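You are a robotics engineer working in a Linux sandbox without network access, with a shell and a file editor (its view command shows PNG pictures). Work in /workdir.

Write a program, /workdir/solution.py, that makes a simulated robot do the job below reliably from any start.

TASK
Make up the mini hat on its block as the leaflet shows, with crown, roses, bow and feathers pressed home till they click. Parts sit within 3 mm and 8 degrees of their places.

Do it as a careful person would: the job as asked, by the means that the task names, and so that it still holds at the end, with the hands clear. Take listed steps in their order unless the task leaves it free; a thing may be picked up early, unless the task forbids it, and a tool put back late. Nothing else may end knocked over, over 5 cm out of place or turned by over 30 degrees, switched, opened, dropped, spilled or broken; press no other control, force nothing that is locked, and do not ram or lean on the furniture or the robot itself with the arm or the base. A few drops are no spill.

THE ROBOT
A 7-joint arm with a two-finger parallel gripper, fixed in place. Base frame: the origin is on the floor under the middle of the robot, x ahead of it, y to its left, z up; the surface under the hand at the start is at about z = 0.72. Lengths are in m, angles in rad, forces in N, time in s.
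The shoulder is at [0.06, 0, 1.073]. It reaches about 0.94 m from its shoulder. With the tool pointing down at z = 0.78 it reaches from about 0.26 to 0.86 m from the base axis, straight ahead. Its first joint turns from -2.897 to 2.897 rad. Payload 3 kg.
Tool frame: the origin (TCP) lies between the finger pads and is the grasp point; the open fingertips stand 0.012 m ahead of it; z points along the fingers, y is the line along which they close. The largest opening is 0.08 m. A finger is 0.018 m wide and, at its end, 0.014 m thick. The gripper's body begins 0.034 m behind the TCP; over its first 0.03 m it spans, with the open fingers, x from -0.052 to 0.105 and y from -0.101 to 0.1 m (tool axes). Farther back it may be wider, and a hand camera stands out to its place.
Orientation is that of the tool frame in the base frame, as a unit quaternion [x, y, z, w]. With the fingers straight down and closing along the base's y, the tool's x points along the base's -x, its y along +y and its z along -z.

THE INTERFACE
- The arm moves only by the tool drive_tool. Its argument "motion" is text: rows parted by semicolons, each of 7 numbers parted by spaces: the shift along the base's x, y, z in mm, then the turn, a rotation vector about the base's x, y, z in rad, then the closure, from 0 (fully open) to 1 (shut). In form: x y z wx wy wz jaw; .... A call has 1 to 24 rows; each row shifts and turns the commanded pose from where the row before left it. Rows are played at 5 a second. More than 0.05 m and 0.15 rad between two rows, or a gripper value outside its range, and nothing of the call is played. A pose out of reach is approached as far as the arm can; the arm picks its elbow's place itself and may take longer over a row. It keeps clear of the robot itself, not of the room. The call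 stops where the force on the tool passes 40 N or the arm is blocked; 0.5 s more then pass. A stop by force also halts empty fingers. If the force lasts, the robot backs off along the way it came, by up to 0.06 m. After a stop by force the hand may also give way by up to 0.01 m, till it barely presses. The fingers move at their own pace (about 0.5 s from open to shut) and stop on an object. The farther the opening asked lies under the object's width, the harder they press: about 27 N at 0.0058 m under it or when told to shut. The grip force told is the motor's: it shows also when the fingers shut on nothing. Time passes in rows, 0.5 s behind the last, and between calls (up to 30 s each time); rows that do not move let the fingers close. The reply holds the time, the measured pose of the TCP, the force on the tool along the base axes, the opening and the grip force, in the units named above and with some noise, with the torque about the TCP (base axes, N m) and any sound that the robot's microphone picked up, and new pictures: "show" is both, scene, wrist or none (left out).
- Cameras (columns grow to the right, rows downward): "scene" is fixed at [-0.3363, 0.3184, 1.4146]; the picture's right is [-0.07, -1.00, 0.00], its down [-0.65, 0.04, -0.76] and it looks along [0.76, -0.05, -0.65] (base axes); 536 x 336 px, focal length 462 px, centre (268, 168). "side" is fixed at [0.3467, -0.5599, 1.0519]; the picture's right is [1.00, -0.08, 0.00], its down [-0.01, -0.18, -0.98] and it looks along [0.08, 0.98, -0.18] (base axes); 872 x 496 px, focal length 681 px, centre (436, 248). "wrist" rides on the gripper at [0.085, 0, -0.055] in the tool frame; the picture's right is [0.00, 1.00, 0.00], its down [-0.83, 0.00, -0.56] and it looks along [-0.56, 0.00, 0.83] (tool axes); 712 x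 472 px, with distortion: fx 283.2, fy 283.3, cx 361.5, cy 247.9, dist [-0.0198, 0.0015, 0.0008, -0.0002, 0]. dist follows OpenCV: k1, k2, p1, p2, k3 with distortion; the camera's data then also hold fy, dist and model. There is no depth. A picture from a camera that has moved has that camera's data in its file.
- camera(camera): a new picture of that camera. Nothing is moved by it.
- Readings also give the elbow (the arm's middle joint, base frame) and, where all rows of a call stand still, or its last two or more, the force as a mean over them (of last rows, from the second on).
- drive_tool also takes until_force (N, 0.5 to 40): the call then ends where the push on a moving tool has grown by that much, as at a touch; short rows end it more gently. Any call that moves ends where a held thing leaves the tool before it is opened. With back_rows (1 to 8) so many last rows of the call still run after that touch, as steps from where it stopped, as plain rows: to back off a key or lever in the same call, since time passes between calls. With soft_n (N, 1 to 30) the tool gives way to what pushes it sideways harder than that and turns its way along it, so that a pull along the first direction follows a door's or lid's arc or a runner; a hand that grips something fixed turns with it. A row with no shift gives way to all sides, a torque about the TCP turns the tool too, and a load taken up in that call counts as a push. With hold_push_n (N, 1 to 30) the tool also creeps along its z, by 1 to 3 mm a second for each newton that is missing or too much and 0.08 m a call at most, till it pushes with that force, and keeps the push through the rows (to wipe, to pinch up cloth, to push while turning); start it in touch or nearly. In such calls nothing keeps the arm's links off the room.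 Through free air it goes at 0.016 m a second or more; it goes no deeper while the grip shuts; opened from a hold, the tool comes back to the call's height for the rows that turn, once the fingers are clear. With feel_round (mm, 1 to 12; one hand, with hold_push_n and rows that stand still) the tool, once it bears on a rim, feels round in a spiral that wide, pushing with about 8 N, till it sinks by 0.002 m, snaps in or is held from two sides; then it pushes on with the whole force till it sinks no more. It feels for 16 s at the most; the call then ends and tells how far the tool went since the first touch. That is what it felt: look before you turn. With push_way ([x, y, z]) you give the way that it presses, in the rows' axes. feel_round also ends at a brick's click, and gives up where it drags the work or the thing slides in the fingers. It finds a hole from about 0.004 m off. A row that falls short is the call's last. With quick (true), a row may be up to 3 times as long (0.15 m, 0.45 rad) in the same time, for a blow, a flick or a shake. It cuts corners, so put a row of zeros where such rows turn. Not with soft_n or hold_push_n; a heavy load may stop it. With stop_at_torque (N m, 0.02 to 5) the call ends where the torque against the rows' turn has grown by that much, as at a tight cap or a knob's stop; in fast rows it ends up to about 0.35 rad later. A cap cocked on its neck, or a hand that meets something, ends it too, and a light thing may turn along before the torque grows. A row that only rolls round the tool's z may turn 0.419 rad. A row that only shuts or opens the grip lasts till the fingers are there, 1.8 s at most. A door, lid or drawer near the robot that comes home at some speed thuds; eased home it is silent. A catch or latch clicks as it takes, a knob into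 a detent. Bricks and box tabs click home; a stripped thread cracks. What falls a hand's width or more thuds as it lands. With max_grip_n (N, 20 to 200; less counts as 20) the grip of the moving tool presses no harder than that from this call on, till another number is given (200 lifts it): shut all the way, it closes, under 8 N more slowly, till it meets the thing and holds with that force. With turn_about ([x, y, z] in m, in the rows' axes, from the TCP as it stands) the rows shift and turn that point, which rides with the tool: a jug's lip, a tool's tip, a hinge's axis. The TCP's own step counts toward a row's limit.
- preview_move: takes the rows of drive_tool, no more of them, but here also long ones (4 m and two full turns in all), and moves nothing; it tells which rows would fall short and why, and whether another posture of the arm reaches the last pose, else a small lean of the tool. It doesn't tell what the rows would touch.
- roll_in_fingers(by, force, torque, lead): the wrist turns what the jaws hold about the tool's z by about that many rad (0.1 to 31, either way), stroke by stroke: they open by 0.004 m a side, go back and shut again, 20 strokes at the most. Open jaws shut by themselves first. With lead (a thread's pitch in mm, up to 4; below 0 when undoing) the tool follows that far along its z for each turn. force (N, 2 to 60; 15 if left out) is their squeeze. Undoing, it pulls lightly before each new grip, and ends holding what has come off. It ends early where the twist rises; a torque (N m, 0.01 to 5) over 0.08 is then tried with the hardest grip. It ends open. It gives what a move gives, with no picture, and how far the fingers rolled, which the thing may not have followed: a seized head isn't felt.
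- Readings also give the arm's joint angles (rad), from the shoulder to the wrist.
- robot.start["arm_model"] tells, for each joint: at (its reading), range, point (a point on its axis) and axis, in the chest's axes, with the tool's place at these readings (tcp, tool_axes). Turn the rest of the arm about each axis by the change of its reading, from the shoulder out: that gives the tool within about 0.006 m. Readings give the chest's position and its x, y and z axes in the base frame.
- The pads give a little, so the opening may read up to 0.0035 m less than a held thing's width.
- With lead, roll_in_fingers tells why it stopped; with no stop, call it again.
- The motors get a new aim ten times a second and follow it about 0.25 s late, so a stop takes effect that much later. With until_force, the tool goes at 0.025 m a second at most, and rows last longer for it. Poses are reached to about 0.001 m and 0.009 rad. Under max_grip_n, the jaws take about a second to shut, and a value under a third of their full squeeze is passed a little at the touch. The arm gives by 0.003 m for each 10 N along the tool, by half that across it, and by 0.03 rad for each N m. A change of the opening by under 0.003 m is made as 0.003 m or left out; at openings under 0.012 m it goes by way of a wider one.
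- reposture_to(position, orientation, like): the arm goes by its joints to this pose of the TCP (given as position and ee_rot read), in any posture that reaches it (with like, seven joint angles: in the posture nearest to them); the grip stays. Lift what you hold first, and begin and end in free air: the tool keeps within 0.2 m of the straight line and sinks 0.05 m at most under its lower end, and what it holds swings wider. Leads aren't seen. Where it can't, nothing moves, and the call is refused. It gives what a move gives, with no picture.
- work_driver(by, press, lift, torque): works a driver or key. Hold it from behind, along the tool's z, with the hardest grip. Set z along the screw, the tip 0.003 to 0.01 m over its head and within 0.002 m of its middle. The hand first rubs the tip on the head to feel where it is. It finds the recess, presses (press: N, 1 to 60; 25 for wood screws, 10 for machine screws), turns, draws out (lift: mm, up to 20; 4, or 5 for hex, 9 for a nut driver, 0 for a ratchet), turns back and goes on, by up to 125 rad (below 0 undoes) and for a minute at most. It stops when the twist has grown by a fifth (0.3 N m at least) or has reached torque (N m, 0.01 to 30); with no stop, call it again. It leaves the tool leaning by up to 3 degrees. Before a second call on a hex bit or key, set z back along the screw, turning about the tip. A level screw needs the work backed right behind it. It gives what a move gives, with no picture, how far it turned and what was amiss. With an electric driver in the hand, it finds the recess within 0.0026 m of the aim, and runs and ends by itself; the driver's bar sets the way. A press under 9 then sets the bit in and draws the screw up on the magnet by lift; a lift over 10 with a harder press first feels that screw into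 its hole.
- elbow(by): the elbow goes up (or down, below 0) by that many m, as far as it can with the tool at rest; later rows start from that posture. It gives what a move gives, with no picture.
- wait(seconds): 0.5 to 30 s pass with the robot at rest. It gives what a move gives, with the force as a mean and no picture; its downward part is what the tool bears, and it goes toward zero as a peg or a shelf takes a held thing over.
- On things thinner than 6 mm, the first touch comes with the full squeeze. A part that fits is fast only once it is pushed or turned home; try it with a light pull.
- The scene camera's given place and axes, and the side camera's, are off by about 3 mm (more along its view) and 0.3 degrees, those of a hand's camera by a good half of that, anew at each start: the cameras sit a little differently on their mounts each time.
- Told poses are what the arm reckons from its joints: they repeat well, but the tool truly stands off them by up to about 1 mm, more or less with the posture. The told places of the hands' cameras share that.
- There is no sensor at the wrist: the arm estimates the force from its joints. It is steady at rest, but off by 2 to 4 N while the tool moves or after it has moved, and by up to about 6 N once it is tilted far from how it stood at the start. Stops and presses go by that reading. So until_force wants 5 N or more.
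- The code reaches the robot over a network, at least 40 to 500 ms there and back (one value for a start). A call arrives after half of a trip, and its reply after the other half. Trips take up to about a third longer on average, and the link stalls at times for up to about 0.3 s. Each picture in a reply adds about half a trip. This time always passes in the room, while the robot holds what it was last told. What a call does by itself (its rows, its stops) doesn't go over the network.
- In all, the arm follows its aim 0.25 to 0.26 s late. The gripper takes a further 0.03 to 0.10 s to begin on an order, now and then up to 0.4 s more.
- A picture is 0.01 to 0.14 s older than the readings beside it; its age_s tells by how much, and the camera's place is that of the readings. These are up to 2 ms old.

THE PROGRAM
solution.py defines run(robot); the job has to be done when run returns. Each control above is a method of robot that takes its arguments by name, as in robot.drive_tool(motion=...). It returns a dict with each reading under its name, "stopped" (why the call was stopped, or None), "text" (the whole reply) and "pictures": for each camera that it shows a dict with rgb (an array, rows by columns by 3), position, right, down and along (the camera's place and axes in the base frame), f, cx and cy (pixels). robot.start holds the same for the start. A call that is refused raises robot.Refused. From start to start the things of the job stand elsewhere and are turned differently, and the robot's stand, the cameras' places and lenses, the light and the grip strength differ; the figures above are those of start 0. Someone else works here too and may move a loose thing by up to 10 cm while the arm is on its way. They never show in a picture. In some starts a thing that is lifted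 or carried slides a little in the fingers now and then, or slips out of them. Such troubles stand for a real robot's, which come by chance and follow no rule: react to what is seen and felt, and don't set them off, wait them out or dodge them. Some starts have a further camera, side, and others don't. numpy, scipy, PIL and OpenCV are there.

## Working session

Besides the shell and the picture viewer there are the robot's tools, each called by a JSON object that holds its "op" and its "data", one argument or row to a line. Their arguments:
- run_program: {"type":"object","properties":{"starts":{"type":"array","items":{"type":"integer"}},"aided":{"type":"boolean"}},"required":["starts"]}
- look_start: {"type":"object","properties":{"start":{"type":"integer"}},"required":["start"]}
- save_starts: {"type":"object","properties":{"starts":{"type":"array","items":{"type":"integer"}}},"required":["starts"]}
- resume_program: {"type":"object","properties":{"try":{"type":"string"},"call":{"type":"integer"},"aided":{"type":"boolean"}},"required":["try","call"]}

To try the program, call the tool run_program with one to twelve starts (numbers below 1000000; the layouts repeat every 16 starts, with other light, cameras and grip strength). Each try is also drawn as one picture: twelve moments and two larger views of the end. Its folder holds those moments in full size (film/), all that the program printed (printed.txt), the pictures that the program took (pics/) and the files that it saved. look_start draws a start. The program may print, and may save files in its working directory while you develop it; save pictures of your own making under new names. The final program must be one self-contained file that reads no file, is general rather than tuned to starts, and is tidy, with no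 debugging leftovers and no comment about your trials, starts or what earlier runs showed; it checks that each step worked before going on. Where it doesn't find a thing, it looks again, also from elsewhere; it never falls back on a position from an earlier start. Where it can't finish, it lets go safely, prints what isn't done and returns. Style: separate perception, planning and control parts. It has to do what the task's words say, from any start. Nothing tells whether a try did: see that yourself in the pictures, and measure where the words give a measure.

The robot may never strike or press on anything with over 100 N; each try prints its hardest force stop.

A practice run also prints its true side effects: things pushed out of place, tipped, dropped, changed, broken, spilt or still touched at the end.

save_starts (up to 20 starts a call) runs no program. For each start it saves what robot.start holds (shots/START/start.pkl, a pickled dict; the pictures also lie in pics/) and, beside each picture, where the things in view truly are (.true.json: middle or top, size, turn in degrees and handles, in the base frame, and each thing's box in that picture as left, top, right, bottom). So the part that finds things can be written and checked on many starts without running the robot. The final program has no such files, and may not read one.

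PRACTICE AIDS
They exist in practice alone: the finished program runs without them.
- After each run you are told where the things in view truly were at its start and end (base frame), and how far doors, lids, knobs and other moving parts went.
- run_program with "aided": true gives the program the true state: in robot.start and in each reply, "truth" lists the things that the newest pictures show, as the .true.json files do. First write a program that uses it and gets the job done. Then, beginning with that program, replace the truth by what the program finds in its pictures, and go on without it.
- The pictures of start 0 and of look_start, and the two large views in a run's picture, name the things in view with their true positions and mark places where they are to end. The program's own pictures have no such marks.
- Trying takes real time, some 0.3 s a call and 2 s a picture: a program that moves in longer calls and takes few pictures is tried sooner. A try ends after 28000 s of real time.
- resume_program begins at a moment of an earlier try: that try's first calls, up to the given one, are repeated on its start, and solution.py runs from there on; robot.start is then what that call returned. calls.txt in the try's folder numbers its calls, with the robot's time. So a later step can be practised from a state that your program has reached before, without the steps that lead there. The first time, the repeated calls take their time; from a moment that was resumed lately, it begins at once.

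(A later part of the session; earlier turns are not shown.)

```bash
cd /workdir && wc -l src/*.py && cat mk.sh && cat src/30_fit.py
```

```text
   130 src/00_head.py
   191 src/10_models.py
   184 src/20_views.py
   139 src/30_fit.py
   391 src/40_search.py
   357 src/50_plan.py
   116 src/60_control.py
   363 src/70_job.py
     6 src/t_48.py
    20 src/t_body.py
    34 src/t_dev.py
    31 src/t_drop.py
     9 src/t_hand.py
    18 src/t_inject.py
    17 src/t_inject2.py
    17 src/t_inject3.py
    17 src/t_inject4.py
    10 src/t_jam.py
    22 src/t_near.py
    18 src/t_phys1.py
    22 src/t_phys2.py
    18 src/t_phys3.py
    13 src/t_phys4.py
    22 src/t_pin5.py
    14 src/t_post.py
    21 src/t_reach.py
    23 src/t_reach2.py
    14 src/t_shift.py
     8 src/t_stuck.py
    19 src/t_stuck2.py
    21 src/t_survey.py
    82 src/z_trace.py
  2367 total
#!/bin/bash
cd /workdir; cat src/[0-9]*.py > solution.py; [ "$1" = clean ] || cat src/z_trace.py >> solution.py; python -m py_compile solution.py


# ======================================================================================
# Perception: fitting a part's outline to pictures
# ======================================================================================

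@dataclass
class Fit:
    pose: np.ndarray
    support: float = 0.0    # share of the outline that lies on edges
    colour: float = 0.0     # how well the colours within the outline agree
    seen: int = 0           # outline points in sight

    def merit(self):
        return self.support * np.sqrt(self.colour) * min(1, self.seen / 25)


def spread(x=0.0, y=0.0, z=0.0, about_x=0.0, about_y=0.0, about_z=0.0):
    """How far a pose may be off, from mm and degrees."""
    return np.array([x * MM, y * MM, z * MM, about_x * DEG, about_y * DEG, about_z * DEG])


def trace(points, pixels):
    """Evenly spaced points of a closed line, and its outward normals in the picture."""
    sides = np.roll(pixels, -1, axis=0) - pixels
    ends = np.cumsum(np.linalg.norm(sides, axis=1))
    count = int(np.clip(ends[-1] / 3, 8, 90))
    at = (np.arange(count) + 0.5) * ends[-1] / count
    index = np.minimum(np.searchsorted(ends, at), len(ends) - 1)
    back = ((ends[index] - at) / np.maximum(np.linalg.norm(sides[index], axis=1), 1e-9))[:, None]
    clockwise = np.sign(np.sum(pixels[:, 0] * sides[:, 1] - pixels[:, 1] * sides[:, 0]))
    return (points[index] * back + points[(index + 1) % len(points)] * (1 - back),
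            unit(sides[index, ::-1] * (1, -1)) * clockwise)


def outline(part, frame, view, others=()):
    """Visible outline of a part: points in the base frame, normals and colours ('' for rings)."""
    eye = apply(inverse(frame), view.camera[:3, 3])
    lines = []
    for piece in part.pieces:
        pixels = view.project(apply(frame, piece.corners))
        rim = cv2.convexHull(pixels.astype(np.float32), returnPoints=False)[:, 0]
        lines.append((*trace(piece.corners[rim], pixels[rim]), piece.colour))
    for ring in part.rings:
        points = circle(*ring, 96) * MM
        if eye[2] > points[0, 2]:
            lines.append((*trace(points, view.project(apply(frame, points))), ''))
    points = apply(frame, np.vstack([line[0] for line in lines]))
    normals = np.vstack([line[1] for line in lines])
    colours = np.concatenate([[line[2]] * len(line[0]) for line in lines])

    rates = view.pixel_rates(points, normals)
    beside = points + (colours != '')[:, None] * rates / np.maximum(np.sum(rates ** 2, 1, keepdims=True), 1)
    beside = apply(inverse(frame), beside)
    front = 1 - 0.7 * MM / np.linalg.norm(beside - eye, axis=1)
    shown = in_sight(points, view, others, front - 0.005)
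    for piece in part.pieces:
        entry = piece.entry(eye, beside)
        shown &= (entry > front) & (np.isinf(entry) | (colours != piece.colour))
    return points[shown], normals[shown], colours[shown]


def in_sight(points, view, things, share):
    """Which points neither the fingers hide, nor the things within that share of the way to them."""
    shown = sample(view.free(), view.project(points)[None])[0] > 0.99
    for part, frame in things:
        eye, ends = apply(inverse(frame), view.camera[:3, 3]), apply(inverse(frame), points)
        if np.linalg.norm(np.cross(unit(ends - eye), part.middle - eye), axis=1).min() < part.radius + MM:
            for piece in part.pieces:
                shown &= piece.entry(eye, ends, 0.5 * MM) > share
    return shown


def colouring(part, frame, views, others):
    """How well the colours all over a part agree with the views, each of its colours counting alike."""
    inner, agreement = np.vstack([piece.core(0.85) for piece in part.pieces] + [part.skin]), {}
    for view in views:
        eye = apply(inverse(frame), view.camera[:3, 3])
        points = inner[in_sight(apply(frame, inner), view, others, 0.97)]
        entries = np.array([piece.entry(eye, points) for piece in part.pieces])
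        for index, piece in enumerate(part.pieces):
            foremost = (entries.argmin(0) == index) & np.isfinite(piece.entry(eye, points, -0.5 * MM))
            if foremost.any():
                pixels = np.unique(view.project(apply(frame, points[foremost])).round(), axis=0)
                agreement.setdefault(piece.colour, []).extend(view.likeness(piece.colour, pixels[None])[0])
    return agreement


def colour_profiles(view, pixels, normals, colours, steps):
    """Likeness to the outline's colour just inside and just outside of each step."""
    inside, outside = np.ones((2, len(pixels), len(steps)))
    for colour in set(colours) - {'', 'any'}:
        rows = colours == colour
        for result, offset in ((inside, -1.5), (outside, 2.5)):
            line = pixels[rows, None] + normals[rows, None] * (steps + offset)[:, None]
            result[rows] = view.likeness(colour, line)
    return inside, outside


def fit(part, start, views, doubt, others=(), axes=np.eye(3), pivot=None):
    """The pose near start at which the part's outline best matches the views.

    doubt is the spread of the shifts along and the turns about the given axes through the pivot.
    """
    pivot = part.middle if pivot is None else pivot
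    frame, gone, result = start, np.zeros(6), Fit(start)
    for reach in (None, 3, 2, 1.5):
        centre = apply(frame, pivot)
        lines = [(view, *outline(part, frame, view, others)) for view in views]
        lines = [line for line in lines if len(line[1]) > 2]
        if not lines:
            return Fit(start)
        rates = []
        for view, points, normals, _ in lines:
            shifts = view.pixel_rates(points, normals)
            rates.append(np.c_[shifts @ axes, np.cross(points - centre, shifts) @ axes])
        rates = np.vstack(rates)
        wide = reach or int(np.clip(2.5 * np.linalg.norm(rates * doubt, axis=1).mean() + 3, 4, 45))
        profiles = []
        for view, points, normals, colours in lines:
            pixels = view.project(points)
            steps, change, clear = edge_profiles(view, pixels, normals, wide)
            profiles.append([np.linalg.norm(change, axis=2) * (clear > 0.5),
                             *colour_profiles(view, pixels, normals, colours, steps)])
        strength, inside, outside = np.concatenate(profiles, axis=1)
        if reach is None:
            evidence = strength / (strength + 0.08) * (0.25 + inside * (1 - 0.6 * outside))
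            move = best_guess(steps, evidence, rates, doubt)
        else:
            offsets, peaks = nearest_edges(steps, strength * (0.5 + 0.5 * inside), reach)
            move = robust_step(rates, offsets, peaks, doubt, gone)
            on_edge = np.exp(-0.5 * ((rates @ move - offsets) / 0.8) ** 2) * peaks ** 2 / (peaks ** 2 + 0.025 ** 2)
            coloured = ~np.isin(np.concatenate([line[3] for line in lines]), ('', 'any'))
            result = Fit(start, on_edge.mean(), np.sum(inside[coloured, len(steps) // 2 - 1]) / max(coloured.sum(), 1),
                         len(rates))
        gone = gone + move
        frame = pose(centre + axes @ move[:3], turn(axes @ move[3:])) @ pose(-centre) @ frame
    result.pose = frame
    return result
```

```bash
cd /workdir && cat src/40_search.py
```

```text
# ======================================================================================
# Perception: finding the parts, and whatever else stands about
# ======================================================================================

CELL = 3 * MM
# Merits of a fit: worth a look, enough where a part is expected, enough anywhere.
HUNCH, FAIR, SURE = 0.2, 0.36, 0.52


def resting(part, rest, yaw, place, floor=TABLE_Z):
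    """Pose of a part that lies on a level floor, with its first piece over the place."""
    axes = turn(UP * yaw) @ rest
    position = np.array([*place[:2], 0]) - axes @ part.pieces[0].middle
    position[2] = floor - (part.corners @ axes[2]).min()
    return pose(position, axes)


def likeness_at(views, colour, points, others=(), floor=TABLE_Z, unseen=0.0):
    """Likeness of a table of points to a colour, in the views where nothing hides them; nearer views count more."""
    total, weight = unseen, 1.0
    for view in views:
        pixels, distances = view.project(points), np.linalg.norm(points - view.camera[:3, 3], axis=-1)
        share = sample(view.uncovered(others, floor), pixels) / distances ** 4
        total, weight = total + share * view.likeness(colour, pixels), weight + share
    return (total / weight).astype(np.float32)


def response(likeness, part, frame):
    """For each cell, by how much the likeness within the part's plan exceeds that on its brightest side."""
    half = int(part.radius / CELL) + 18
    plan = np.zeros((2 * half + 1,) * 2, np.uint8)
    for piece in part.pieces:
        if piece.colour == part.pieces[0].colour:
            cells = (apply(frame, piece.corners)[:, :2] / CELL + half).round().astype(np.int32)
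            cv2.fillConvexPoly(plan, cv2.convexHull(cells), 1)
    disc = cv2.getStructuringElement(cv2.MORPH_ELLIPSE, (11, 11))
    border = cv2.dilate(plan, disc) - cv2.dilate(plan, np.ones((3, 3)))
    smear = max(np.ptp(apply(frame, part.pieces[0].corners)[:, 2]) - 0.018, MM) / 2.5
    sides = np.floor(np.arctan2(*(np.indices(plan.shape) - half)) / (60 * DEG)) % 6
    inside, *outside = (cv2.filter2D(likeness, -1, cv2.GaussianBlur(area / area.sum(), (0, 0), smear / CELL))
                        for area in [plan] + [border * (sides == side) for side in range(6)])
    return inside - 0.4 * (np.max(outside, 0) + np.mean(outside, 0))


def yaws_of(part, axes, step=15 * DEG):
    """The turns about the vertical that tell apart the poses of a part that leans like those axes."""
    period = part.period if abs(axes[2, 2]) > np.cos(5 * DEG) else 2 * np.pi
    return np.arange(0, max(period - 1e-6, 1e-6), step)


def likely_poses(part, rest, views, others, centre, radius, floor, vacant, propped=0.0):
    """The poses at which the views show most of the part's colour in the part's shape.

    Other things that are no higher over the floor than propped are taken to lie under it.
    """
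    frames = [resting(part, rest, yaw, (0, 0), floor) for yaw in yaws_of(part, rest, (6 if part is RACK else 45) * DEG)]
    ticks = np.arange(-radius - part.radius, radius + part.radius, CELL)
    height = apply(frames[0], part.pieces[0].middle)[2]
    points = np.stack(np.meshgrid(centre[0] + ticks, centre[1] + ticks, height), -1)[:, :, 0]
    likeness = likeness_at(views, part.pieces[0].colour, points, others, floor + propped)
    likeness = cv2.morphologyEx(likeness, cv2.MORPH_CLOSE, np.ones((int(0.15 * part.radius / CELL) * 2 + 1,) * 2))
    responses = np.array([response(likeness, part, frame) for frame in frames])
    best = responses.max(0)
    peaks = np.argwhere((best == cv2.dilate(best, np.ones((11, 11)))) & (best > 0.1))
    peaks = sorted((at for at in map(tuple, peaks) if vacant(points[at])), key=lambda at: -best[at])
    return [shifted(frames[responses[:, at[0], at[1]].argmax()], points[at] * (1, 1, 0))
            for at in peaks[:6] if best[at] > 0.4 * best[peaks[0]]]


def best_views(part, frame, views, others, count=3):
    """The views that show most of the part's outline."""
    def worth(view):
        return len(outline(part, frame, view, others)[0]) / np.linalg.norm(view.camera[:3, 3] - frame[:3, 3])
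    return sorted(views, key=worth, reverse=True)[:count]


def likely_turns(part, frame, views, others):
    """The pose turned about the vertical in all ways; a part with marks (sockets) only so that they match."""
    centre = apply(frame, part.pieces[0].middle)
    marks = [piece for piece in part.pieces if piece.colour in COLOURS and np.linalg.norm(piece.middle[:2]) > 0.04]
    turns = [upright(centre, yaw) @ pose(-centre) @ frame for yaw in yaws_of(part, frame, (2 if marks else 15) * DEG)]
    if not marks:
        return turns
    agreement = sum(likeness_at(views, mark.colour, np.array([apply(turned, mark.core()) for turned in turns]),
                                others, frame[2, 3], unseen=0.3).mean(1) for mark in marks)
    return [turns[np.argmax(agreement)]]


def best_of(part, starts, views, others, shift):
    """The best fit from rough poses that may be off by shift mm, at any turn about the vertical."""
    def level_fit(start, seen_in, shift, about):
        about *= len(yaws_of(part, start)) > 1
        return fit(part, start, seen_in, spread(shift, shift, about_z=about), others, pivot=pivot)

    pivot, close, best = part.pieces[0].middle, min(shift, 1.5), Fit(np.eye(4))
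    for start in starts:
        seen_in = best_views(part, start, views, others)
        rough = level_fit(start, seen_in, shift, 4).pose
        turned = max((level_fit(frame, seen_in, close, 7) for frame in likely_turns(part, rough, views, others)),
                     key=Fit.merit)
        for doubt in (close, max(close, shift / 2)):
            found = level_fit(turned.pose, seen_in, doubt, 3)
            found.support *= min(1, found.seen / 60)
            best = max(best, found, key=Fit.merit)
        if best.merit() > SURE + 0.15:
            break
    return best


def matched_points(left, right):
    """Points in space that two views from side by side agree on."""
    base = right.camera[:3, 3] - left.camera[:3, 3]
    down = unit(np.cross(left.camera[:3, 2] + right.camera[:3, 2], base))
    focal, (columns, rows) = left.focal[0], np.meshgrid(np.arange(-430, 430), np.arange(-240, 240))
    axes = [unit(base), down, np.cross(unit(base), down)]
    rays = np.dstack([columns / focal, rows / focal, np.ones(rows.shape)]) @ axes
    images, free = [], []
    for view in (left, right):
        pixels = view.project(view.camera[:3, 3] + rays).astype(np.float32)
        images.append(cv2.remap(cv2.GaussianBlur(view.rgb, (0, 0), 0.8), pixels, None, cv2.INTER_LINEAR,
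                                borderMode=cv2.BORDER_REPLICATE))
        free.append(cv2.erode(sample(view.free(), pixels), np.ones((11, 11))) > 0.5)
    matcher = cv2.StereoSGBM_create(0, 160, 5, P1=600, P2=2400, disp12MaxDiff=1, uniquenessRatio=15,
                                    speckleWindowSize=60, speckleRange=1)
    disparity = matcher.compute(*images) / 16
    texture = cv2.blur(np.abs(cv2.Sobel(images[0].mean(2), -1, 1, 0)) / 8, (3, 3))
    row, column = np.nonzero((disparity > 10) & free[0] & (texture > 2))
    disparity = disparity[row, column]
    points = left.camera[:3, 3] + rays[row, column] * (focal * np.linalg.norm(base) / disparity)[:, None]
    return points[free[1][row, np.maximum(column - disparity.round().astype(int), 0)]]


def raised_points(views):
    """Points over the table on which at least two pairs of neighbouring views agree."""
    clouds = []
    for left, right in zip(views, views[1:]):
        if left.camera[:3, 2] @ right.camera[:3, 2] > np.cos(20 * DEG):
            points = matched_points(left, right)
            clouds.append(thinned(points[abs(points[:, 2] - TABLE_Z - 0.17) < 0.158], 3 * MM))
    points = np.vstack([np.zeros((0, 3)), *clouds])
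    votes = sum(cKDTree(cloud).query(points, distance_upper_bound=8 * MM)[0] < 1 for cloud in clouds)
    return points[votes >= 2]


def flattened(points):
    """The points, with those about the largest sloping plane (the leaflet) moved onto it."""
    tall, best = points[points[:, 2] > TABLE_Z + 0.05], []
    for first, second, third in np.random.default_rng(0).choice(tall, (300, 3)) if len(tall) else ():
        normal = unit(np.cross(second - first, third - first))
        if 0.3 < abs(normal[2]) < 0.9:
            best = max(best, tall[abs((tall - first) @ normal) < 4 * MM], key=len)
    if len(best) < 300:
        return points
    normal = np.linalg.svd(best - best.mean(0), full_matrices=False)[2][2]
    level, off = unit(np.cross(normal, UP)), (points - best.mean(0)) @ normal
    low, high = np.percentile(best @ level, (1, 99))
    onto = (abs(off) < 0.025) & (points @ level > low - 0.02) & (points @ level < high + 0.02)
    points = points - np.outer(off * onto, normal)
    return points[points[:, 2] > TABLE_Z]


def clutter_of(points, known):
    """The points that belong to no known thing, smoothed, with the gaps in their surface closed."""
    points = points[cKDTree(known).query(points, distance_upper_bound=0.02)[0] > 1]
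    points = points[cKDTree(points[points[:, 2] > TABLE_Z + 0.028]).query(points)[0] < 0.02]
    points = flattened(points)
    groups = cKDTree(points).query_ball_point(thinned(points, 5 * MM), 0.012)
    points = thinned(np.array([points[group].mean(0) for group in groups if len(group) >= 8]).reshape(-1, 3), 5 * MM)
    points = points[cKDTree(points).query_ball_point(points, 0.02, return_length=True) >= 6]
    cell, half = 8 * MM, 160
    heights = np.zeros((2 * half + 1,) * 2, np.float32)
    np.maximum.at(heights, tuple((points[:, :2] / cell).round().astype(int).clip(-half, half).T + half), points[:, 2])
    closed = cv2.morphologyEx(heights, cv2.MORPH_CLOSE, np.ones((5, 5)))
    gaps = (closed > 0) & (heights == 0)
    return np.vstack([points, np.c_[(np.argwhere(gaps) - half) * cell, closed[gaps] - cell]])


def held_pose(part, in_hand, handle, view):
    """Pose of a held part in the tool frame; it counts as having slid or tipped only if that fits clearly better."""
    def guess(sunk, doubt, axes, handicap):
        found = fit(shown, shifted(start, -UP * sunk), [view], doubt, (), axes, handle.middle)
        return (found.merit() - handicap) * (sunk == 0 or found.merit() > 0.8 * SURE), found.pose

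    shown = part
    if handle.width < 5 * MM:   # a vane that is held by its faces shows only its edge
        shown = Part(part.name, [piece for piece in part.pieces if piece.colour != 'vane'])
    start, closing = view.tool @ in_hand, view.tool[:3, 1]
    level = unit(np.cross(closing, UP))
    downhill = np.c_[level, closing, np.cross(level, closing)]
    plainness = np.linalg.norm(np.cross(UP, unit(apply(start, handle.middle) - view.camera[:3, 3]))) ** 2
    guesses = [guess(0, spread(0.8, 0.4, 0.4, 0.5, 0.7, 3 if part is PIN else 1), view.tool[:3, :3], 0)]
    for sunk in np.arange(0, part.corners[:, 2].max() - handle.middle[2] + 0.014, 0.005):
        if sunk < 0.012 or max(merit for merit, _ in guesses) < SURE:
            guesses.append(guess(sunk, spread(0.4, 0.4, 2.5 * plainness + 0.3, 0.5, 0.7, 1), downhill, 0.1))
    guesses.append(guess(0, spread(0.6, 0.4, 3 * plainness + 0.3, 2, 8, 3), downhill, 0.15))
    return inverse(view.tool) @ max(guesses, key=lambda entry: entry[0])[1]


class World:
    """Where the things are, as far as the pictures have told."""

    def __init__(self):
        self.poses = {}
        self.seated = []                    # the parts that are on the hat
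        self.raised = np.zeros((0, 3))      # points over the table, of known things and others
        self.clutter = np.zeros((0, 3))
        self.on_table = []                  # points known to lie on the table
        self.hunches = {}                   # places of doubtful finds

    def others(self, part):
        return [(other, frame) for other, frame in self.poses.items() if other is not part]

    def skins(self, without=None):
        return np.vstack([np.zeros((1, 3))] + [apply(frame, part.skin) for part, frame in self.others(without)])

    def note(self, part, frame):
        """Takes a new pose over; the hat moves as a whole, and the rack with what stands in it."""
        if part in self.poses and (part in (BLOCK, RACK) or part in self.seated):
            if part is RACK and frame[:3, 0] @ self.poses[RACK][:3, 0] < 0:
                frame = frame @ upright((0, 0, 0), np.pi)   # it looks the same both ways round
            change = frame @ inverse(self.poses[part])
            for other in [p for p in TRIMMINGS if self.in_rack(p)] if part is RACK else [BLOCK, *self.seated]:
                self.poses[other] = change @ self.poses[other]
        self.poses[part] = frame

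    def holes(self):
        return apply(self.poses[RACK], np.array(RACK_HOLES) * MM) if RACK in self.poses else np.zeros((0, 3))

    def free_holes(self, part):
        return [hole for hole in self.holes() if part in TRIMMINGS
                and all(np.linalg.norm(hole - frame[:3, 3]) > 0.02 for _, frame in self.others(part))]

    def hole_at(self, frame):
        return next((hole for hole in self.holes() if near(frame, pose(hole), 6 * MM, np.inf)), None)

    def in_rack(self, part):
        return part in self.poses and self.hole_at(self.poses[part]) is not None

    def seat(self, part):
        base, seat = seat_of(part)
        return self.poses[base] @ seat

    def map_table(self, views, centre):
        """Starts afresh with the large things that lie on the table, and with whatever else stands there."""
        self.poses = {part: self.poses[part] for part in [BLOCK, *self.seated] if self.seated}
        self.clutter, self.hunches = np.zeros((0, 3)), {}
        self.add((RACK, BLOCK, BRIM, CROWN, BAND), views, centre)
        self.on_table += [point for part, frame in self.poses.items() for point in apply(frame, part.corners)]
        self.raised = raised_points(views)
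        self.clutter = clutter_of(self.raised, self.skins())

    def add_small_parts(self, views, centre):
        self.add(FEATHERS, views, centre)
        for feather in filter(self.in_rack, FEATHERS):
            # Only the feathers show which way round the rack stands.
            if self.poses[feather][:3, 0] @ self.poses[RACK][:3, 0] < 0:
                self.poses[RACK] = self.poses[RACK] @ upright((0, 0, 0), np.pi)
        self.add(TRIMMINGS, views, centre)
        self.clutter = clutter_of(self.raised, self.skins())
        self.add([PIN], views, centre)

    def add(self, parts, views, centre):
        for part in parts:
            if part not in self.poses:
                found = self.search(part, views, centre, 0.55)
                if found.merit() > FAIR:
                    self.poses[part] = found.pose
                if HUNCH < found.merit() < SURE and not self.in_rack(part):
                    self.hunches[part] = apply(found.pose, part.middle)

    def find_hat(self, views, centre):
        """Looks for the brim on its block, with all that sits on it."""
        before = self.poses[BRIM]
        pieces = [Piece(piece.colour, apply(inverse(before) @ self.poses[part], piece.corners) / MM)
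                  for part in self.seated for piece in part.pieces]
        hat = Part('hat', pieces, BRIM.rings, period=BRIM.period)
        others = [(part, frame) for part, frame in self.others(BLOCK) if part not in self.seated]
        starts = likely_poses(hat, np.eye(3), views, others, centre, 0.2, before[2, 3],
                              lambda point: np.linalg.norm(point - before[:3, 3]) < 0.15)
        found = best_of(hat, starts, views, others, 10)
        # Hidden sockets leave the turn in doubt; then the hat more likely has only been pushed aside.
        pushed = fit(hat, pose(found.pose[:3, 3], before[:3, :3]), views, spread(2, 2, about_z=4), others)
        if pushed.merit() > found.merit() - 0.08:
            found = pushed
        if found.merit() > FAIR:
            self.note(BRIM, found.pose)
        return found.merit() > FAIR

    def find_again(self, part, views, centre):
        """Looks round centre for a part that may have been moved or have fallen; True if it is found."""
        if self.seated and part in (BLOCK, *self.seated):
            return self.find_hat(views, centre)
        if part in TRIMMINGS and RACK in self.poses and np.linalg.norm(self.poses[RACK][:3, 3] - centre) < 0.15:
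            if not self.confirm(RACK, views):
                self.find_again(RACK, views, centre)
        found = self.search(part, views, centre, 0.2)
        if found.merit() < SURE and part not in (BLOCK, RACK):
            found = max(found, *self.search_fallen(part, views, centre), key=Fit.merit)
        expected = np.vstack([self.holes(), self.poses.get(part, np.eye(4))[:3, 3]])
        anywhere = (FAIR + SURE) / 2 if part in TRIMMINGS else SURE
        if found.merit() < (FAIR if np.linalg.norm(expected - found.pose[:3, 3], axis=1).min() < 0.015 else anywhere):
            if found.merit() > FAIR:
                self.hunches[part] = apply(found.pose, part.middle)
            return False
        self.note(part, found.pose)
        return True

    def search(self, part, views, centre, radius):
        """Looks for a part as it is laid out: a trimming in the holes of the rack, anything else on the table."""
        if part in TRIMMINGS:
            return self.search_rack(part, views)
        return self.search_top(part, part.rests[0], None, views, centre, radius)

    def search_fallen(self, part, views, centre):
        """The best fits of a part that has dropped into its seat, or any way up onto the table or a larger thing."""
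        if seat_of(part)[0] in (BLOCK, *self.seated) and BLOCK in self.poses:
            yield best_of(part, [self.seat(part)], views, self.others(part), 1.5)
        for under in (None, RACK, BRIM, CROWN):
            if under is None or under in self.poses and under.radius > part.radius:
                for rest in part.rests:
                    yield self.search_top(part, rest, under, views, centre, 0.2)
        if part in FEATHERS:
            for tilt, roll in product((117, 135), range(0, 360, 90)):
                yield self.search_leaning(part, turn((tilt * DEG, 0, 0)) @ turn(UP * roll * DEG), views, centre)

    def search_top(self, part, rest, under, views, centre, radius):
        """Looks round centre for a part that rests in a given way on a thing's top, or on the table."""
        def vacant(point):
            covered = plan.query(point[:2])[0] < 5 * MM
            return covered == bool(under) and 0.26 < np.linalg.norm((point - SHOULDER)[:2]) < 0.95

        others = self.others(part)
        things = apply(self.poses[under], under.skin) if under else np.vstack([self.skins(part), self.clutter])
        plan = cKDTree(things[:, :2])
        floor = self.poses[under][2, 3] + under.pieces[0].corners[:, 2].max() if under else TABLE_Z
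        starts = likely_poses(part, rest, views, others, centre, radius, floor, vacant)
        return best_of(part, starts, views, others, max(6, 160 * part.radius))

    def search_leaning(self, feather, lean, views, centre):
        """Looks round centre for a feather that leans on something, with the tip of its vane on the table."""
        others, ferrule = self.others(feather), feather.pieces[0].middle
        props, height = cKDTree(self.skins(feather)), apply(resting(feather, lean, 0, centre, 0), ferrule)[2]
        starts = likely_poses(feather, lean, views, others, centre, 0.2, TABLE_Z,
                              lambda point: props.query(point)[0] < 0.025, height + 5 * MM)
        found = best_of(feather, starts[:3], views, others, 8)
        for _ in range(2 * (found.merit() > HUNCH)):
            found = fit(feather, found.pose, views, spread(2, 2, 2, 4, 4, 15), others, found.pose[:3, :3], ferrule)
        return found

    def search_rack(self, part, views):
        piece, others = part.pieces[0], self.others(part)
        starts = [upright(hole, yaw_of(self.poses[RACK])) for hole in self.free_holes(part)]
        starts.sort(key=lambda start: -likeness_at(views, piece.colour, apply(start, piece.core())[None]).mean())
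        return best_of(part, starts[:2], views, others, 1.5)

    def sighted(self, part, start, views, shift, rise):
        """The pose of a part that should be within some mm of start; None if the views don't bear that out."""
        about = 3 * (len(yaws_of(part, start)) > 1)
        found = Fit(start)
        for wider in (1, 3):
            if found.merit() < SURE:
                doubt = spread(shift * wider, shift * wider, rise, about_z=about * wider ** 0.5)
                other = fit(part, start, views, doubt, self.others(part), pivot=part.pieces[0].middle)
                found = other if other.merit() > found.merit() + 0.05 else found
        # Close up, shade and gloss spoil the colours of small parts; plain parts have to show a clear outline.
        support, colour = (0.39, 0.45) if part is BRIM else (0.39, 0.15) if part in (PIN, *TRIMMINGS) else (0.49, 0.3)
        return found.pose if found.support * min(1, found.seen / 25) > support and found.colour > colour else None

    def confirm(self, part, views):
        """Brings a pose up to date from close views; False if the part isn't about there."""
        # In the shallow view onto the seated crown, an error of height would pass for a large one of place.
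        rise = 1.5 if part is CROWN and part in self.seated else 0.0 if part is RACK else 0.4
        found = self.sighted(part, self.poses[part], views, 2, rise)
        if found is not None:
            self.note(part, found)
        return found is not None

    def confirm_seated(self, part, views):
        """Whether a part that was let go at its seat now sits there."""
        base, seat = seat_of(part)[0], self.seat(part)
        found = self.sighted(part, shifted(self.poses[part], UP * (seat - self.poses[part])[2, 3]), views, 0.8, 3)
        off = np.full(3, np.inf) if found is None else (found - seat)[:3, 3]
        if abs(off[2]) < 3 * MM and np.linalg.norm(off) < 0.012:
            # The large parts show where the block has been pushed to.
            pushed = off * (1, 1, 0) * (part in (BRIM, CROWN, BAND))
            self.note(base, shifted(self.poses[base], pushed))
            self.poses[part] = shifted(found, pushed - off)
            self.seated.append(part)
        return part in self.seated
```

```bash
cd /workdir && cat src/50_plan.py
```

```text
# ======================================================================================
# Planning
# ======================================================================================

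HOVER = 0.05    # height over a grasp at which the hand stops to look
REACH = 0.718   # from the shoulder to the wrist
SURVEY_Z = 1.06


def survey_stations(middle, start):
    """Tool poses on two arcs about the shoulder: out looking down, and back looking outward."""
    angles = bearing(middle) + np.linspace(-39, 39, 7) * DEG
    if bearing(start[:3, 3]) > bearing(middle):
        angles = angles[::-1]
    return [pose(SHOULDER * (1, 1, 0) + heading(angle) * radius + UP * SURVEY_Z,
                 tool_axes(angle, heading(angle - np.pi / 2) * lean * DEG))
            for radius, lean, arc in ((0.45, 0, angles), (0.52, 28, angles[::-1])) for angle in arc]


def search_places(middle):
    """Places all over the work area, the nearest to its middle first."""
    places = [SHOULDER * (1, 1, 0) + heading(bearing(middle) + angle * DEG) * radius + UP * TABLE_Z
              for radius, step in ((0.36, 30), (0.56, 22), (0.76, 15)) for angle in np.arange(-45, 46, step)]
    return sorted(places, key=lambda place: np.linalg.norm(place - middle))


def blind_spots(world, views):
    """Places on the table beside the known things, those first that the views have shown worst."""
    things, ticks = world.others(None), np.arange(-1, 1, 0.01)
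    grid = np.stack(np.meshgrid(ticks, ticks, TABLE_Z + 7 * MM), -1)[:, :, 0]
    shown = sum(sample(view.uncovered(things), view.project(grid))
                / np.linalg.norm(grid - view.camera[:3, 3], axis=-1) ** 2 for view in views)
    beside, clear = (cKDTree(points[:, :2]).query(grid[..., :2], distance_upper_bound=0.1)[0]
                     for points in (world.skins(), np.vstack([world.skins(), world.clutter])))
    chosen = (clear > 0.014) & (beside < 0.06) & (np.linalg.norm(grid[..., :2], axis=-1) > 0.25)
    return spaced(grid[chosen][np.argsort(shown[chosen])], 0.1, 5)


def spaced(places, distance, count):
    """The first few places that lie well apart."""
    kept = []
    for place in places:
        if len(kept) < count and all(np.linalg.norm(place - other) > distance for other in kept):
            kept.append(place)
    return kept


def next_probe(tool, misses):
    """The level shift of the tool that is likeliest to bring a tip over its hole, after those that missed."""
    ahead = unit(tool[:3, 0] * (1, 1, 0))
    along, across = np.meshgrid(*[np.arange(-24, 25) * 0.25] * 2)
    shifts = (along[..., None] * ahead + across[..., None] * np.cross(UP, ahead)) * MM
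    chance = (1 + (along / 2.2) ** 2 + (across / 1.5) ** 2) ** -3     # the camera judges worst along its view
    for miss in misses:
        chance *= 1 - 0.9 * np.exp(-(np.linalg.norm((shifts - miss)[..., :2], axis=-1) / (1.3 * MM)) ** 4)
    return shifts.reshape(-1, 3)[np.argmax(cv2.GaussianBlur(chance, (0, 0), 3))]


def seat_goals(part, world):
    """The poses in which a part may be let go at its seat, each with a cost."""
    seat = shifted(world.seat(part), UP * part.drop)
    if part is BRIM:
        # The brim is turned so that the hand can later lean in from the roses' side with the pin.
        yaws = bearing(seat[:3, 3]) + np.arange(-75, 106, 15) * DEG
        leaning = [pose(seat[:3, 3] + UP * 0.1, tool_axes(yaw) @ turn((0, -45 * DEG, 0))) for yaw in yaws]
        costs = strain(np.array(leaning))
        costs = np.minimum(costs - costs.min(), 5)
        return [(upright(seat[:3, 3], yaw - np.pi / 2), cost) for yaw, cost in zip(yaws, costs)]
    spins = np.arange(0, 2 * np.pi - 1e-6, part.period or 15 * DEG)
    return [(seat @ upright((0, 0, 0), spin), 0.7 * (part in ROSES and spin > 0)) for spin in spins]


def strain(tools):
    """How awkward each tool pose is for the arm; inf where it is beyond reach."""
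    along = tools[..., :3, 2]
    wrist = tools[..., :3, 3] - 0.207 * along - SHOULDER
    wrist = wrist - 0.088 * unit(wrist - np.sum(wrist * along, -1, keepdims=True) * along)
    stretch, outward = np.linalg.norm(wrist, axis=-1), np.arctan2(wrist[..., 1], wrist[..., 0])
    slope = (np.arccos(np.clip((stretch ** 2 + 0.0476) / (0.786 * stretch), -1, 1))
             - np.arcsin(wrist[..., 2] / stretch) + 12 * DEG)
    bend = np.arctan2(-along[..., 2], along[..., 0] * np.cos(outward) + along[..., 1] * np.sin(outward)) - slope
    yaw = np.arctan2(-tools[..., 1, 0] - tools[..., 0, 1], tools[..., 1, 1] - tools[..., 0, 0])
    roll = np.abs(wrap(yaw - outward - 0.75))
    tilt = np.arccos(np.clip(-along[..., 2], -1, 1))
    cost = (2 * np.exp((np.minimum(stretch, REACH) - REACH) / 0.015) + 2 * np.exp((0.25 - stretch) / 0.03)
            + 0.5 * (roll / 2.6) ** 6 + (np.minimum(bend + 5 * DEG, 0) / (25 * DEG)) ** 2 + tilt / (30 * DEG))
    return np.where((stretch < REACH) & (stretch > 0.25) & (roll < 2.7) & (tilt < 55 * DEG), cost, np.inf)


def hand_boxes(gap):
    return np.vstack([finger_boxes(gap), BODY_BOXES])


def bounds(points):
    return np.array([[points.min(0), points.max(0)]])


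def box_distances(boxes, points):
    """Distance of each point from each box."""
    outside = np.maximum(np.maximum(boxes[:, None, 0] - points, points - boxes[:, None, 1]), 0)
    return np.sqrt(np.einsum('ijk,ijk->ij', outside, outside))


def heights_over_table(boxes, tools):
    """Height of each box's lowest corner, for each tool pose."""
    upward = tools[..., None, 2, :3]
    return tools[..., None, 2, 3] + np.minimum(boxes[:, 0] * upward, boxes[:, 1] * upward).sum(-1) - TABLE_Z


def tightness(clearances):
    """Cost of the clearances of the hand's boxes; the body wants more room than the fingers."""
    room = np.array([1.5] * 4 + [5] * len(BODY_BOXES)) * MM
    cost = np.sum(0.8 * np.exp(-np.maximum(clearances, 0) / room), -1)
    return np.where(np.all(clearances > 0.3 * room, -1), cost, np.inf)


class Space:
    """The room that the hand has while it handles one part."""

    def __init__(self, world, part=None, banned=(), leeway=0.0):
        self.world, self.banned, self.costs = world, banned, {}
        self.leeway = leeway    # by how much things may be lower than they are taken to be; a touch will tell
        tall = thinned(world.clutter[world.clutter[:, 2] > TABLE_Z + 0.23], 0.02)
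        walls = [tall + UP * rise for rise in np.arange(0.04, 0.4, 0.04)]
        known = world.skins(part)
        self.points = np.vstack([known, world.clutter, *walls])
        self.margins = np.where(np.arange(len(self.points)) < len(known), 0, 3 * MM)

    def clearances(self, tool, boxes):
        """Distance from each box to the nearest obstacle other than the table, up to 3 cm."""
        lowest = heights_over_table(boxes, tool).min() + TABLE_Z
        local = apply(inverse(tool), self.points)
        close = ((self.points[:, 2] > lowest - 0.03) & np.all(local > boxes[:, 0].min(0) - 0.03, 1)
                 & np.all(local < boxes[:, 1].max(0) + 0.03, 1))
        return (box_distances(boxes, local[close]) - self.margins[close]).min(1, initial=0.03)

    def cost(self, tool, gap):
        """Cost of coming straight down to a pose."""
        if any(near(tool, banned, 0.02, 12 * DEG) for banned in self.banned):
            return np.inf
        key = ((tool.round(4) + 0.0).tobytes(), gap)
        if key not in self.costs:
            boxes = hand_boxes(gap)
            clearances = self.clearances(shifted(tool, UP * self.leeway), boxes)
            for rise in np.arange(self.leeway + 0.01, HOVER + MM, 0.01):
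                if np.isfinite(tightness(clearances)) and clearances.min() < 0.025:
                    clearances = np.minimum(clearances, self.clearances(shifted(tool, UP * rise), boxes))
            self.costs[key] = float(tightness(clearances))
        return self.costs[key]

    def route(self, start, end, boxes):
        """Corners of the lowest clear way from start to end: up, across and down."""
        def clearance(corners):
            tools = np.array([corners[0], *glide(*corners, 0.025, 0.2)])
            if np.isinf(strain(tools[[0, -1]])).any() and corners[0][2, 3] > lowest:
                return -1.0
            return min(min(self.clearances(tool, boxes).min(), heights_over_table(boxes, tool).min()) for tool in tools)

        lowest, tried = max(start[2, 3], end[2, 3]), []
        for height in lowest + np.arange(0, 0.25, 0.02):
            corners = [shifted(tool, UP * (height - tool[2, 3])) for tool in (start, end)]
            tried.append((clearance(corners), corners))
            if tried[-1][0] > 0.02:
                break
        room, corners = max(tried, key=lambda entry: entry[0])
        if room < 2 * MM:
            raise Trouble('no clear way for the hand')
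        return corners

    def hides(self, target, tool):
        """Whether something stands between a point and the camera."""
        way, offsets = (tool @ CAMERA_MOUNT)[:3, 3] - target, self.points - target
        shares = np.clip(offsets @ way / (way @ way), 0, 1)
        return np.linalg.norm(offsets - np.outer(shares, way), axis=1).min() < 8 * MM

    def viewpoints(self, target):
        """Tool poses that aim the camera at a point, one for each side that it can come from; clear views first."""
        outward, tools = bearing(target), []
        farthest = max(np.linalg.norm((target - SHOULDER)[:2]), 0.6)
        stances = (0, 0.07, 0.17), (0, 0, 0.19), (25, 0.03, 0.2), (25, 0.03, 0.28), (35, 0, 0.36)
        for side in (0, 70, -70, 180, 35, -35, 125):
            for lean, ahead, distance in stances:
                axes = tool_axes(outward + side * DEG, heading(outward - np.pi / 2) * lean * DEG)
                tool = pose(target + axes @ (ahead, 0, -distance), axes)
                if (np.isfinite(strain(tool)) and np.linalg.norm((tool[:3, 3] - SHOULDER)[:2]) <= farthest + MM
                        and tool[2, 3] > TABLE_Z + 0.16 and self.clearances(tool, hand_boxes(0.08)).min() > 0.02):
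                    tools.append(tool)
                    break
        return sorted(tools, key=lambda tool: self.hides(target, tool))

    def openness(self, places):
        """How good places on the table are for the hand to work at."""
        sides = ConvexHull(np.array(self.world.on_table)[:, :2]).equations
        beyond = np.maximum((places @ sides[:, :2].T + sides[:, 2]).max(-1), 0)
        room = cKDTree(self.points[:, :2]).query(places)[0]
        stretch = np.linalg.norm(places - SHOULDER[:2], axis=1)
        return np.minimum(room, 0.12) - 0.15 * np.abs(stretch - 0.54) - 10 * beyond

    def free_spots(self, radius):
        """Places on the table with room round them, the best first."""
        table = np.array(self.world.on_table)[:, :2]
        grid = np.stack(np.meshgrid(*(np.arange(low, high, 0.01) for low, high in zip(table.min(0), table.max(0)))), -1)
        grid = grid[cKDTree(self.points[:, :2]).query(grid)[0] > radius]
        return spaced(grid[np.argsort(-self.openness(grid))], 0.06, 3)

    def drags(self, feather):
        """Ways to drag a lying feather into the open by its vane, the best first: a tool pose and a shift."""
        def room(shift):
            return min(beside.query((skin + shift)[:, :2])[0].min(), 4 * MM)

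        frame = self.world.poses[feather]
        skin, ferrule = apply(frame, feather.skin), apply(frame, feather.pieces[0].middle)
        beside = cKDTree(self.points[abs(self.points[:, 2] - ferrule[2] - 4 * MM) < 8 * MM, :2])
        on_vane = apply(frame, np.array([(3, 0, 45), (8, 0, 62)]) * MM)
        tools = [tool for spot in on_vane for tool in fingertip_poses(spot)]
        tools = sorted((tool for tool in tools if np.isfinite(open_cost(tool, 0.0) + self.cost(tool, 0.0))), key=strain)
        shifts = np.array([heading(angle * DEG) * way for angle in range(0, 360, 15) for way in (0.03, 0.06, 0.09)])
        gains = self.openness((ferrule + shifts)[:, :2]) - self.openness(ferrule[None, :2])
        for shift in shifts[np.argsort(-gains)][:np.sum(gains > 0)]:
            steps = np.outer(np.linspace(0, 1, 7)[1:], shift)
            if min(map(room, steps)) > room(0.0) - MM:
                for tool in tools:
                    if all(np.isfinite(self.cost(shifted(tool, step), 0.0)) for step in steps):
                        yield tool, shift


def fingertip_poses(point):
    """Tool poses that set the lowest place of the shut fingertips on a point."""
    outward = bearing(point)
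    leans = [heading(outward + way * DEG) * lean * DEG for way in (-90, 0, 180) for lean in (15, 25)]
    for lean, yaw in product([np.zeros(3), *leans], range(-100, 181, 20)):
        axes = tool_axes(outward + yaw * DEG, lean)
        lowest = np.array([*np.clip(-10 * axes[2, :2], -1, 1) * (8, 12), 11]) * MM
        yield pose(point - axes @ lowest, axes)


@dataclass
class Transfer:
    """A way to take a part up and to bring it to a goal."""
    handle: Handle
    grip: np.ndarray    # the tool in the part's frame
    goal: np.ndarray
    cost: float


def open_gap(handle):
    """With a skew grip the fingers start wide, and turn the part's shaft aside as they shut."""
    return min(max(handle.width + 14 * MM, 26 * MM * np.tan(abs(handle.skew) * DEG)), 0.08)


def release_gap(handle):
    return max(handle.width + 6 * MM, 14 * MM)


def grips_of(handle):
    """Tool poses in the part's frame that close on a handle, and their costs."""
    if handle.skew:
        square, rolls = FINGERS_DOWN @ turn((0, -82 * DEG, 0)), (handle.skew, handle.skew + 180)
        pitches = range(2, 47, 2)
    else:
        square, rolls = FINGERS_DOWN, (0,)
        pitches = (6, 12, 18, 25, 31, 37, 45, 57, 64, 70, 76, 82, 90, 100, 110, 135, 155, 168, 180)
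    spin, roll, pitch, aside, deep = (values.ravel() for values in np.meshgrid(
        handle.spins, rolls, [0, *pitches, *-np.array(pitches)], (0, -4.5, 4.5), (0, 2, 4, 6, 8)))
    grips = np.tile(np.eye(4), (len(spin), 1, 1))
    grips[:, :3, :3] = (turn(np.outer(spin, UP * DEG)) @ square @ turn(np.outer(roll, UP * DEG))
                        @ turn(np.outer(-pitch, (0, DEG, 0))))
    grips[:, :3, 3] = handle.middle - np.einsum('ijk,ik->ij', grips[:, :3, :3], np.c_[aside, 0 * aside, deep] * MM)
    return grips, handle.cost + 0.05 * deep + 0.08 * np.abs(aside) + 4 * (np.abs(pitch) < handle.slant)


def open_cost(tools, gap):
    """Cost of tool poses over the bare table."""
    return strain(tools) + tightness(heights_over_table(hand_boxes(gap), tools) + 0.7 * MM)


def best_goal(space, handle, grip, goals):
    """The cheapest of the goals for a part held with that grip, with its cost."""
    gap, best = release_gap(handle), (None, np.inf)
    tools = np.array([goal @ grip for goal, _ in goals])
    costs = np.array([cost for _, cost in goals]) + open_cost(tools, gap)
    for index in np.argsort(costs):
        if costs[index] < best[1]:
            option = goals[index][0], costs[index] + space.cost(tools[index], gap)
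            best = min(best, option, key=lambda entry: entry[1])
    return best


def best_transfer(part, start, goals, space, seating):
    """The cheapest way to bring a part from start to one of the goals; None if there is none."""
    best = Transfer(None, None, None, np.inf)
    for handle in [handle for handle in part.handles if goals and (handle.seats or not seating)]:
        grips, costs = grips_of(handle)
        costs = costs + open_cost(start @ grips, open_gap(handle))
        # To seat a part, the camera has to see the end that goes in first.
        usable = np.isfinite(costs) & ((grips[:, 2, 0] < 0.5) | (not seating))
        grips, costs = grips[usable], costs[usable]
        least = costs + np.min([cost + open_cost(goal @ grips, release_gap(handle)) for goal, cost in goals], axis=0)
        for index in np.argsort(least):
            grip, bound = grips[index], least[index] + 0.1
            if bound >= best.cost:
                break
            extra = tightness(box_distances(hand_boxes(open_gap(handle)), apply(inverse(grip), part.skin)).min(1))
            if bound + extra < best.cost:
                extra += space.cost(start @ grip, open_gap(handle))
            if bound + extra < best.cost:
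                goal, cost = best_goal(space, handle, grip, goals)
                best = min(best, Transfer(handle, grip, goal, costs[index] + extra + cost), key=lambda way: way.cost)
    return best if np.isfinite(best.cost) else None


def with_hat_made(world):
    """The world as it will be when only the pin is left."""
    later = copy.copy(world)
    later.poses = dict(world.poses)
    for part in (BRIM, CROWN, BAND, *TRIMMINGS):
        if part not in world.seated:
            goals, transfer = seat_goals(part, later), None
            if part is BRIM and part in world.poses:
                transfer = best_transfer(part, world.poses[part], goals, Space(later, part), True)
            later.poses[part] = transfer.goal if transfer else min(goals, key=lambda goal: goal[1])[0]
    return later


def pin_gets_shut_in(world):
    """Whether the pin is much easier to take now than it will be beside the finished hat."""
    if PIN not in world.poses or BLOCK not in world.poses:
        return False
    start = world.poses[PIN]
    now, later = (best_transfer(PIN, start, [(start, 0)], Space(state, PIN), False)
                  for state in (world, with_hat_made(world)))
    return bool(now) and (not later or later.cost > now.cost + 1)


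def hole_goals(part, world):
    """Poses in which a trimming may be let go so that it slides into a free hole of the rack."""
    holes = [hole for hole in world.free_holes(part) if not near(world.poses[part], pose(hole), 6 * MM, np.inf)]
    return [(upright(hole + UP * 4 * MM, yaw), 0.0) for hole in holes for yaw in np.arange(0, 360, 20) * DEG]


def staging_goals(part, world, banned):
    """Poses on the table from which a part can be brought on, a trimming to the rack and others to their seats."""
    later = with_hat_made(world) if part is PIN else world
    space, holes, goals = Space(later, part, banned), hole_goals(part, world), []
    for spot in Space(world, part).free_spots(part.radius + 0.02):
        for rest in part.rests:
            yaws = yaws_of(part, rest, 30 * DEG)
            for yaw in yaws:
                start = resting(part, rest, yaw, spot)
                onward = best_transfer(part, start, holes or seat_goals(part, later), space, not holes)
                spins = np.arange(0, 360, 15 if len(yaws) == 1 else 360) * DEG
                # At worst the part gets into the open, and less upturned.
                cost = onward.cost if onward else 20 + 6 * tilt_of(start)
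                goals += [(start @ upright((0, 0, 0), spin), cost) for spin in spins]
    return goals
```

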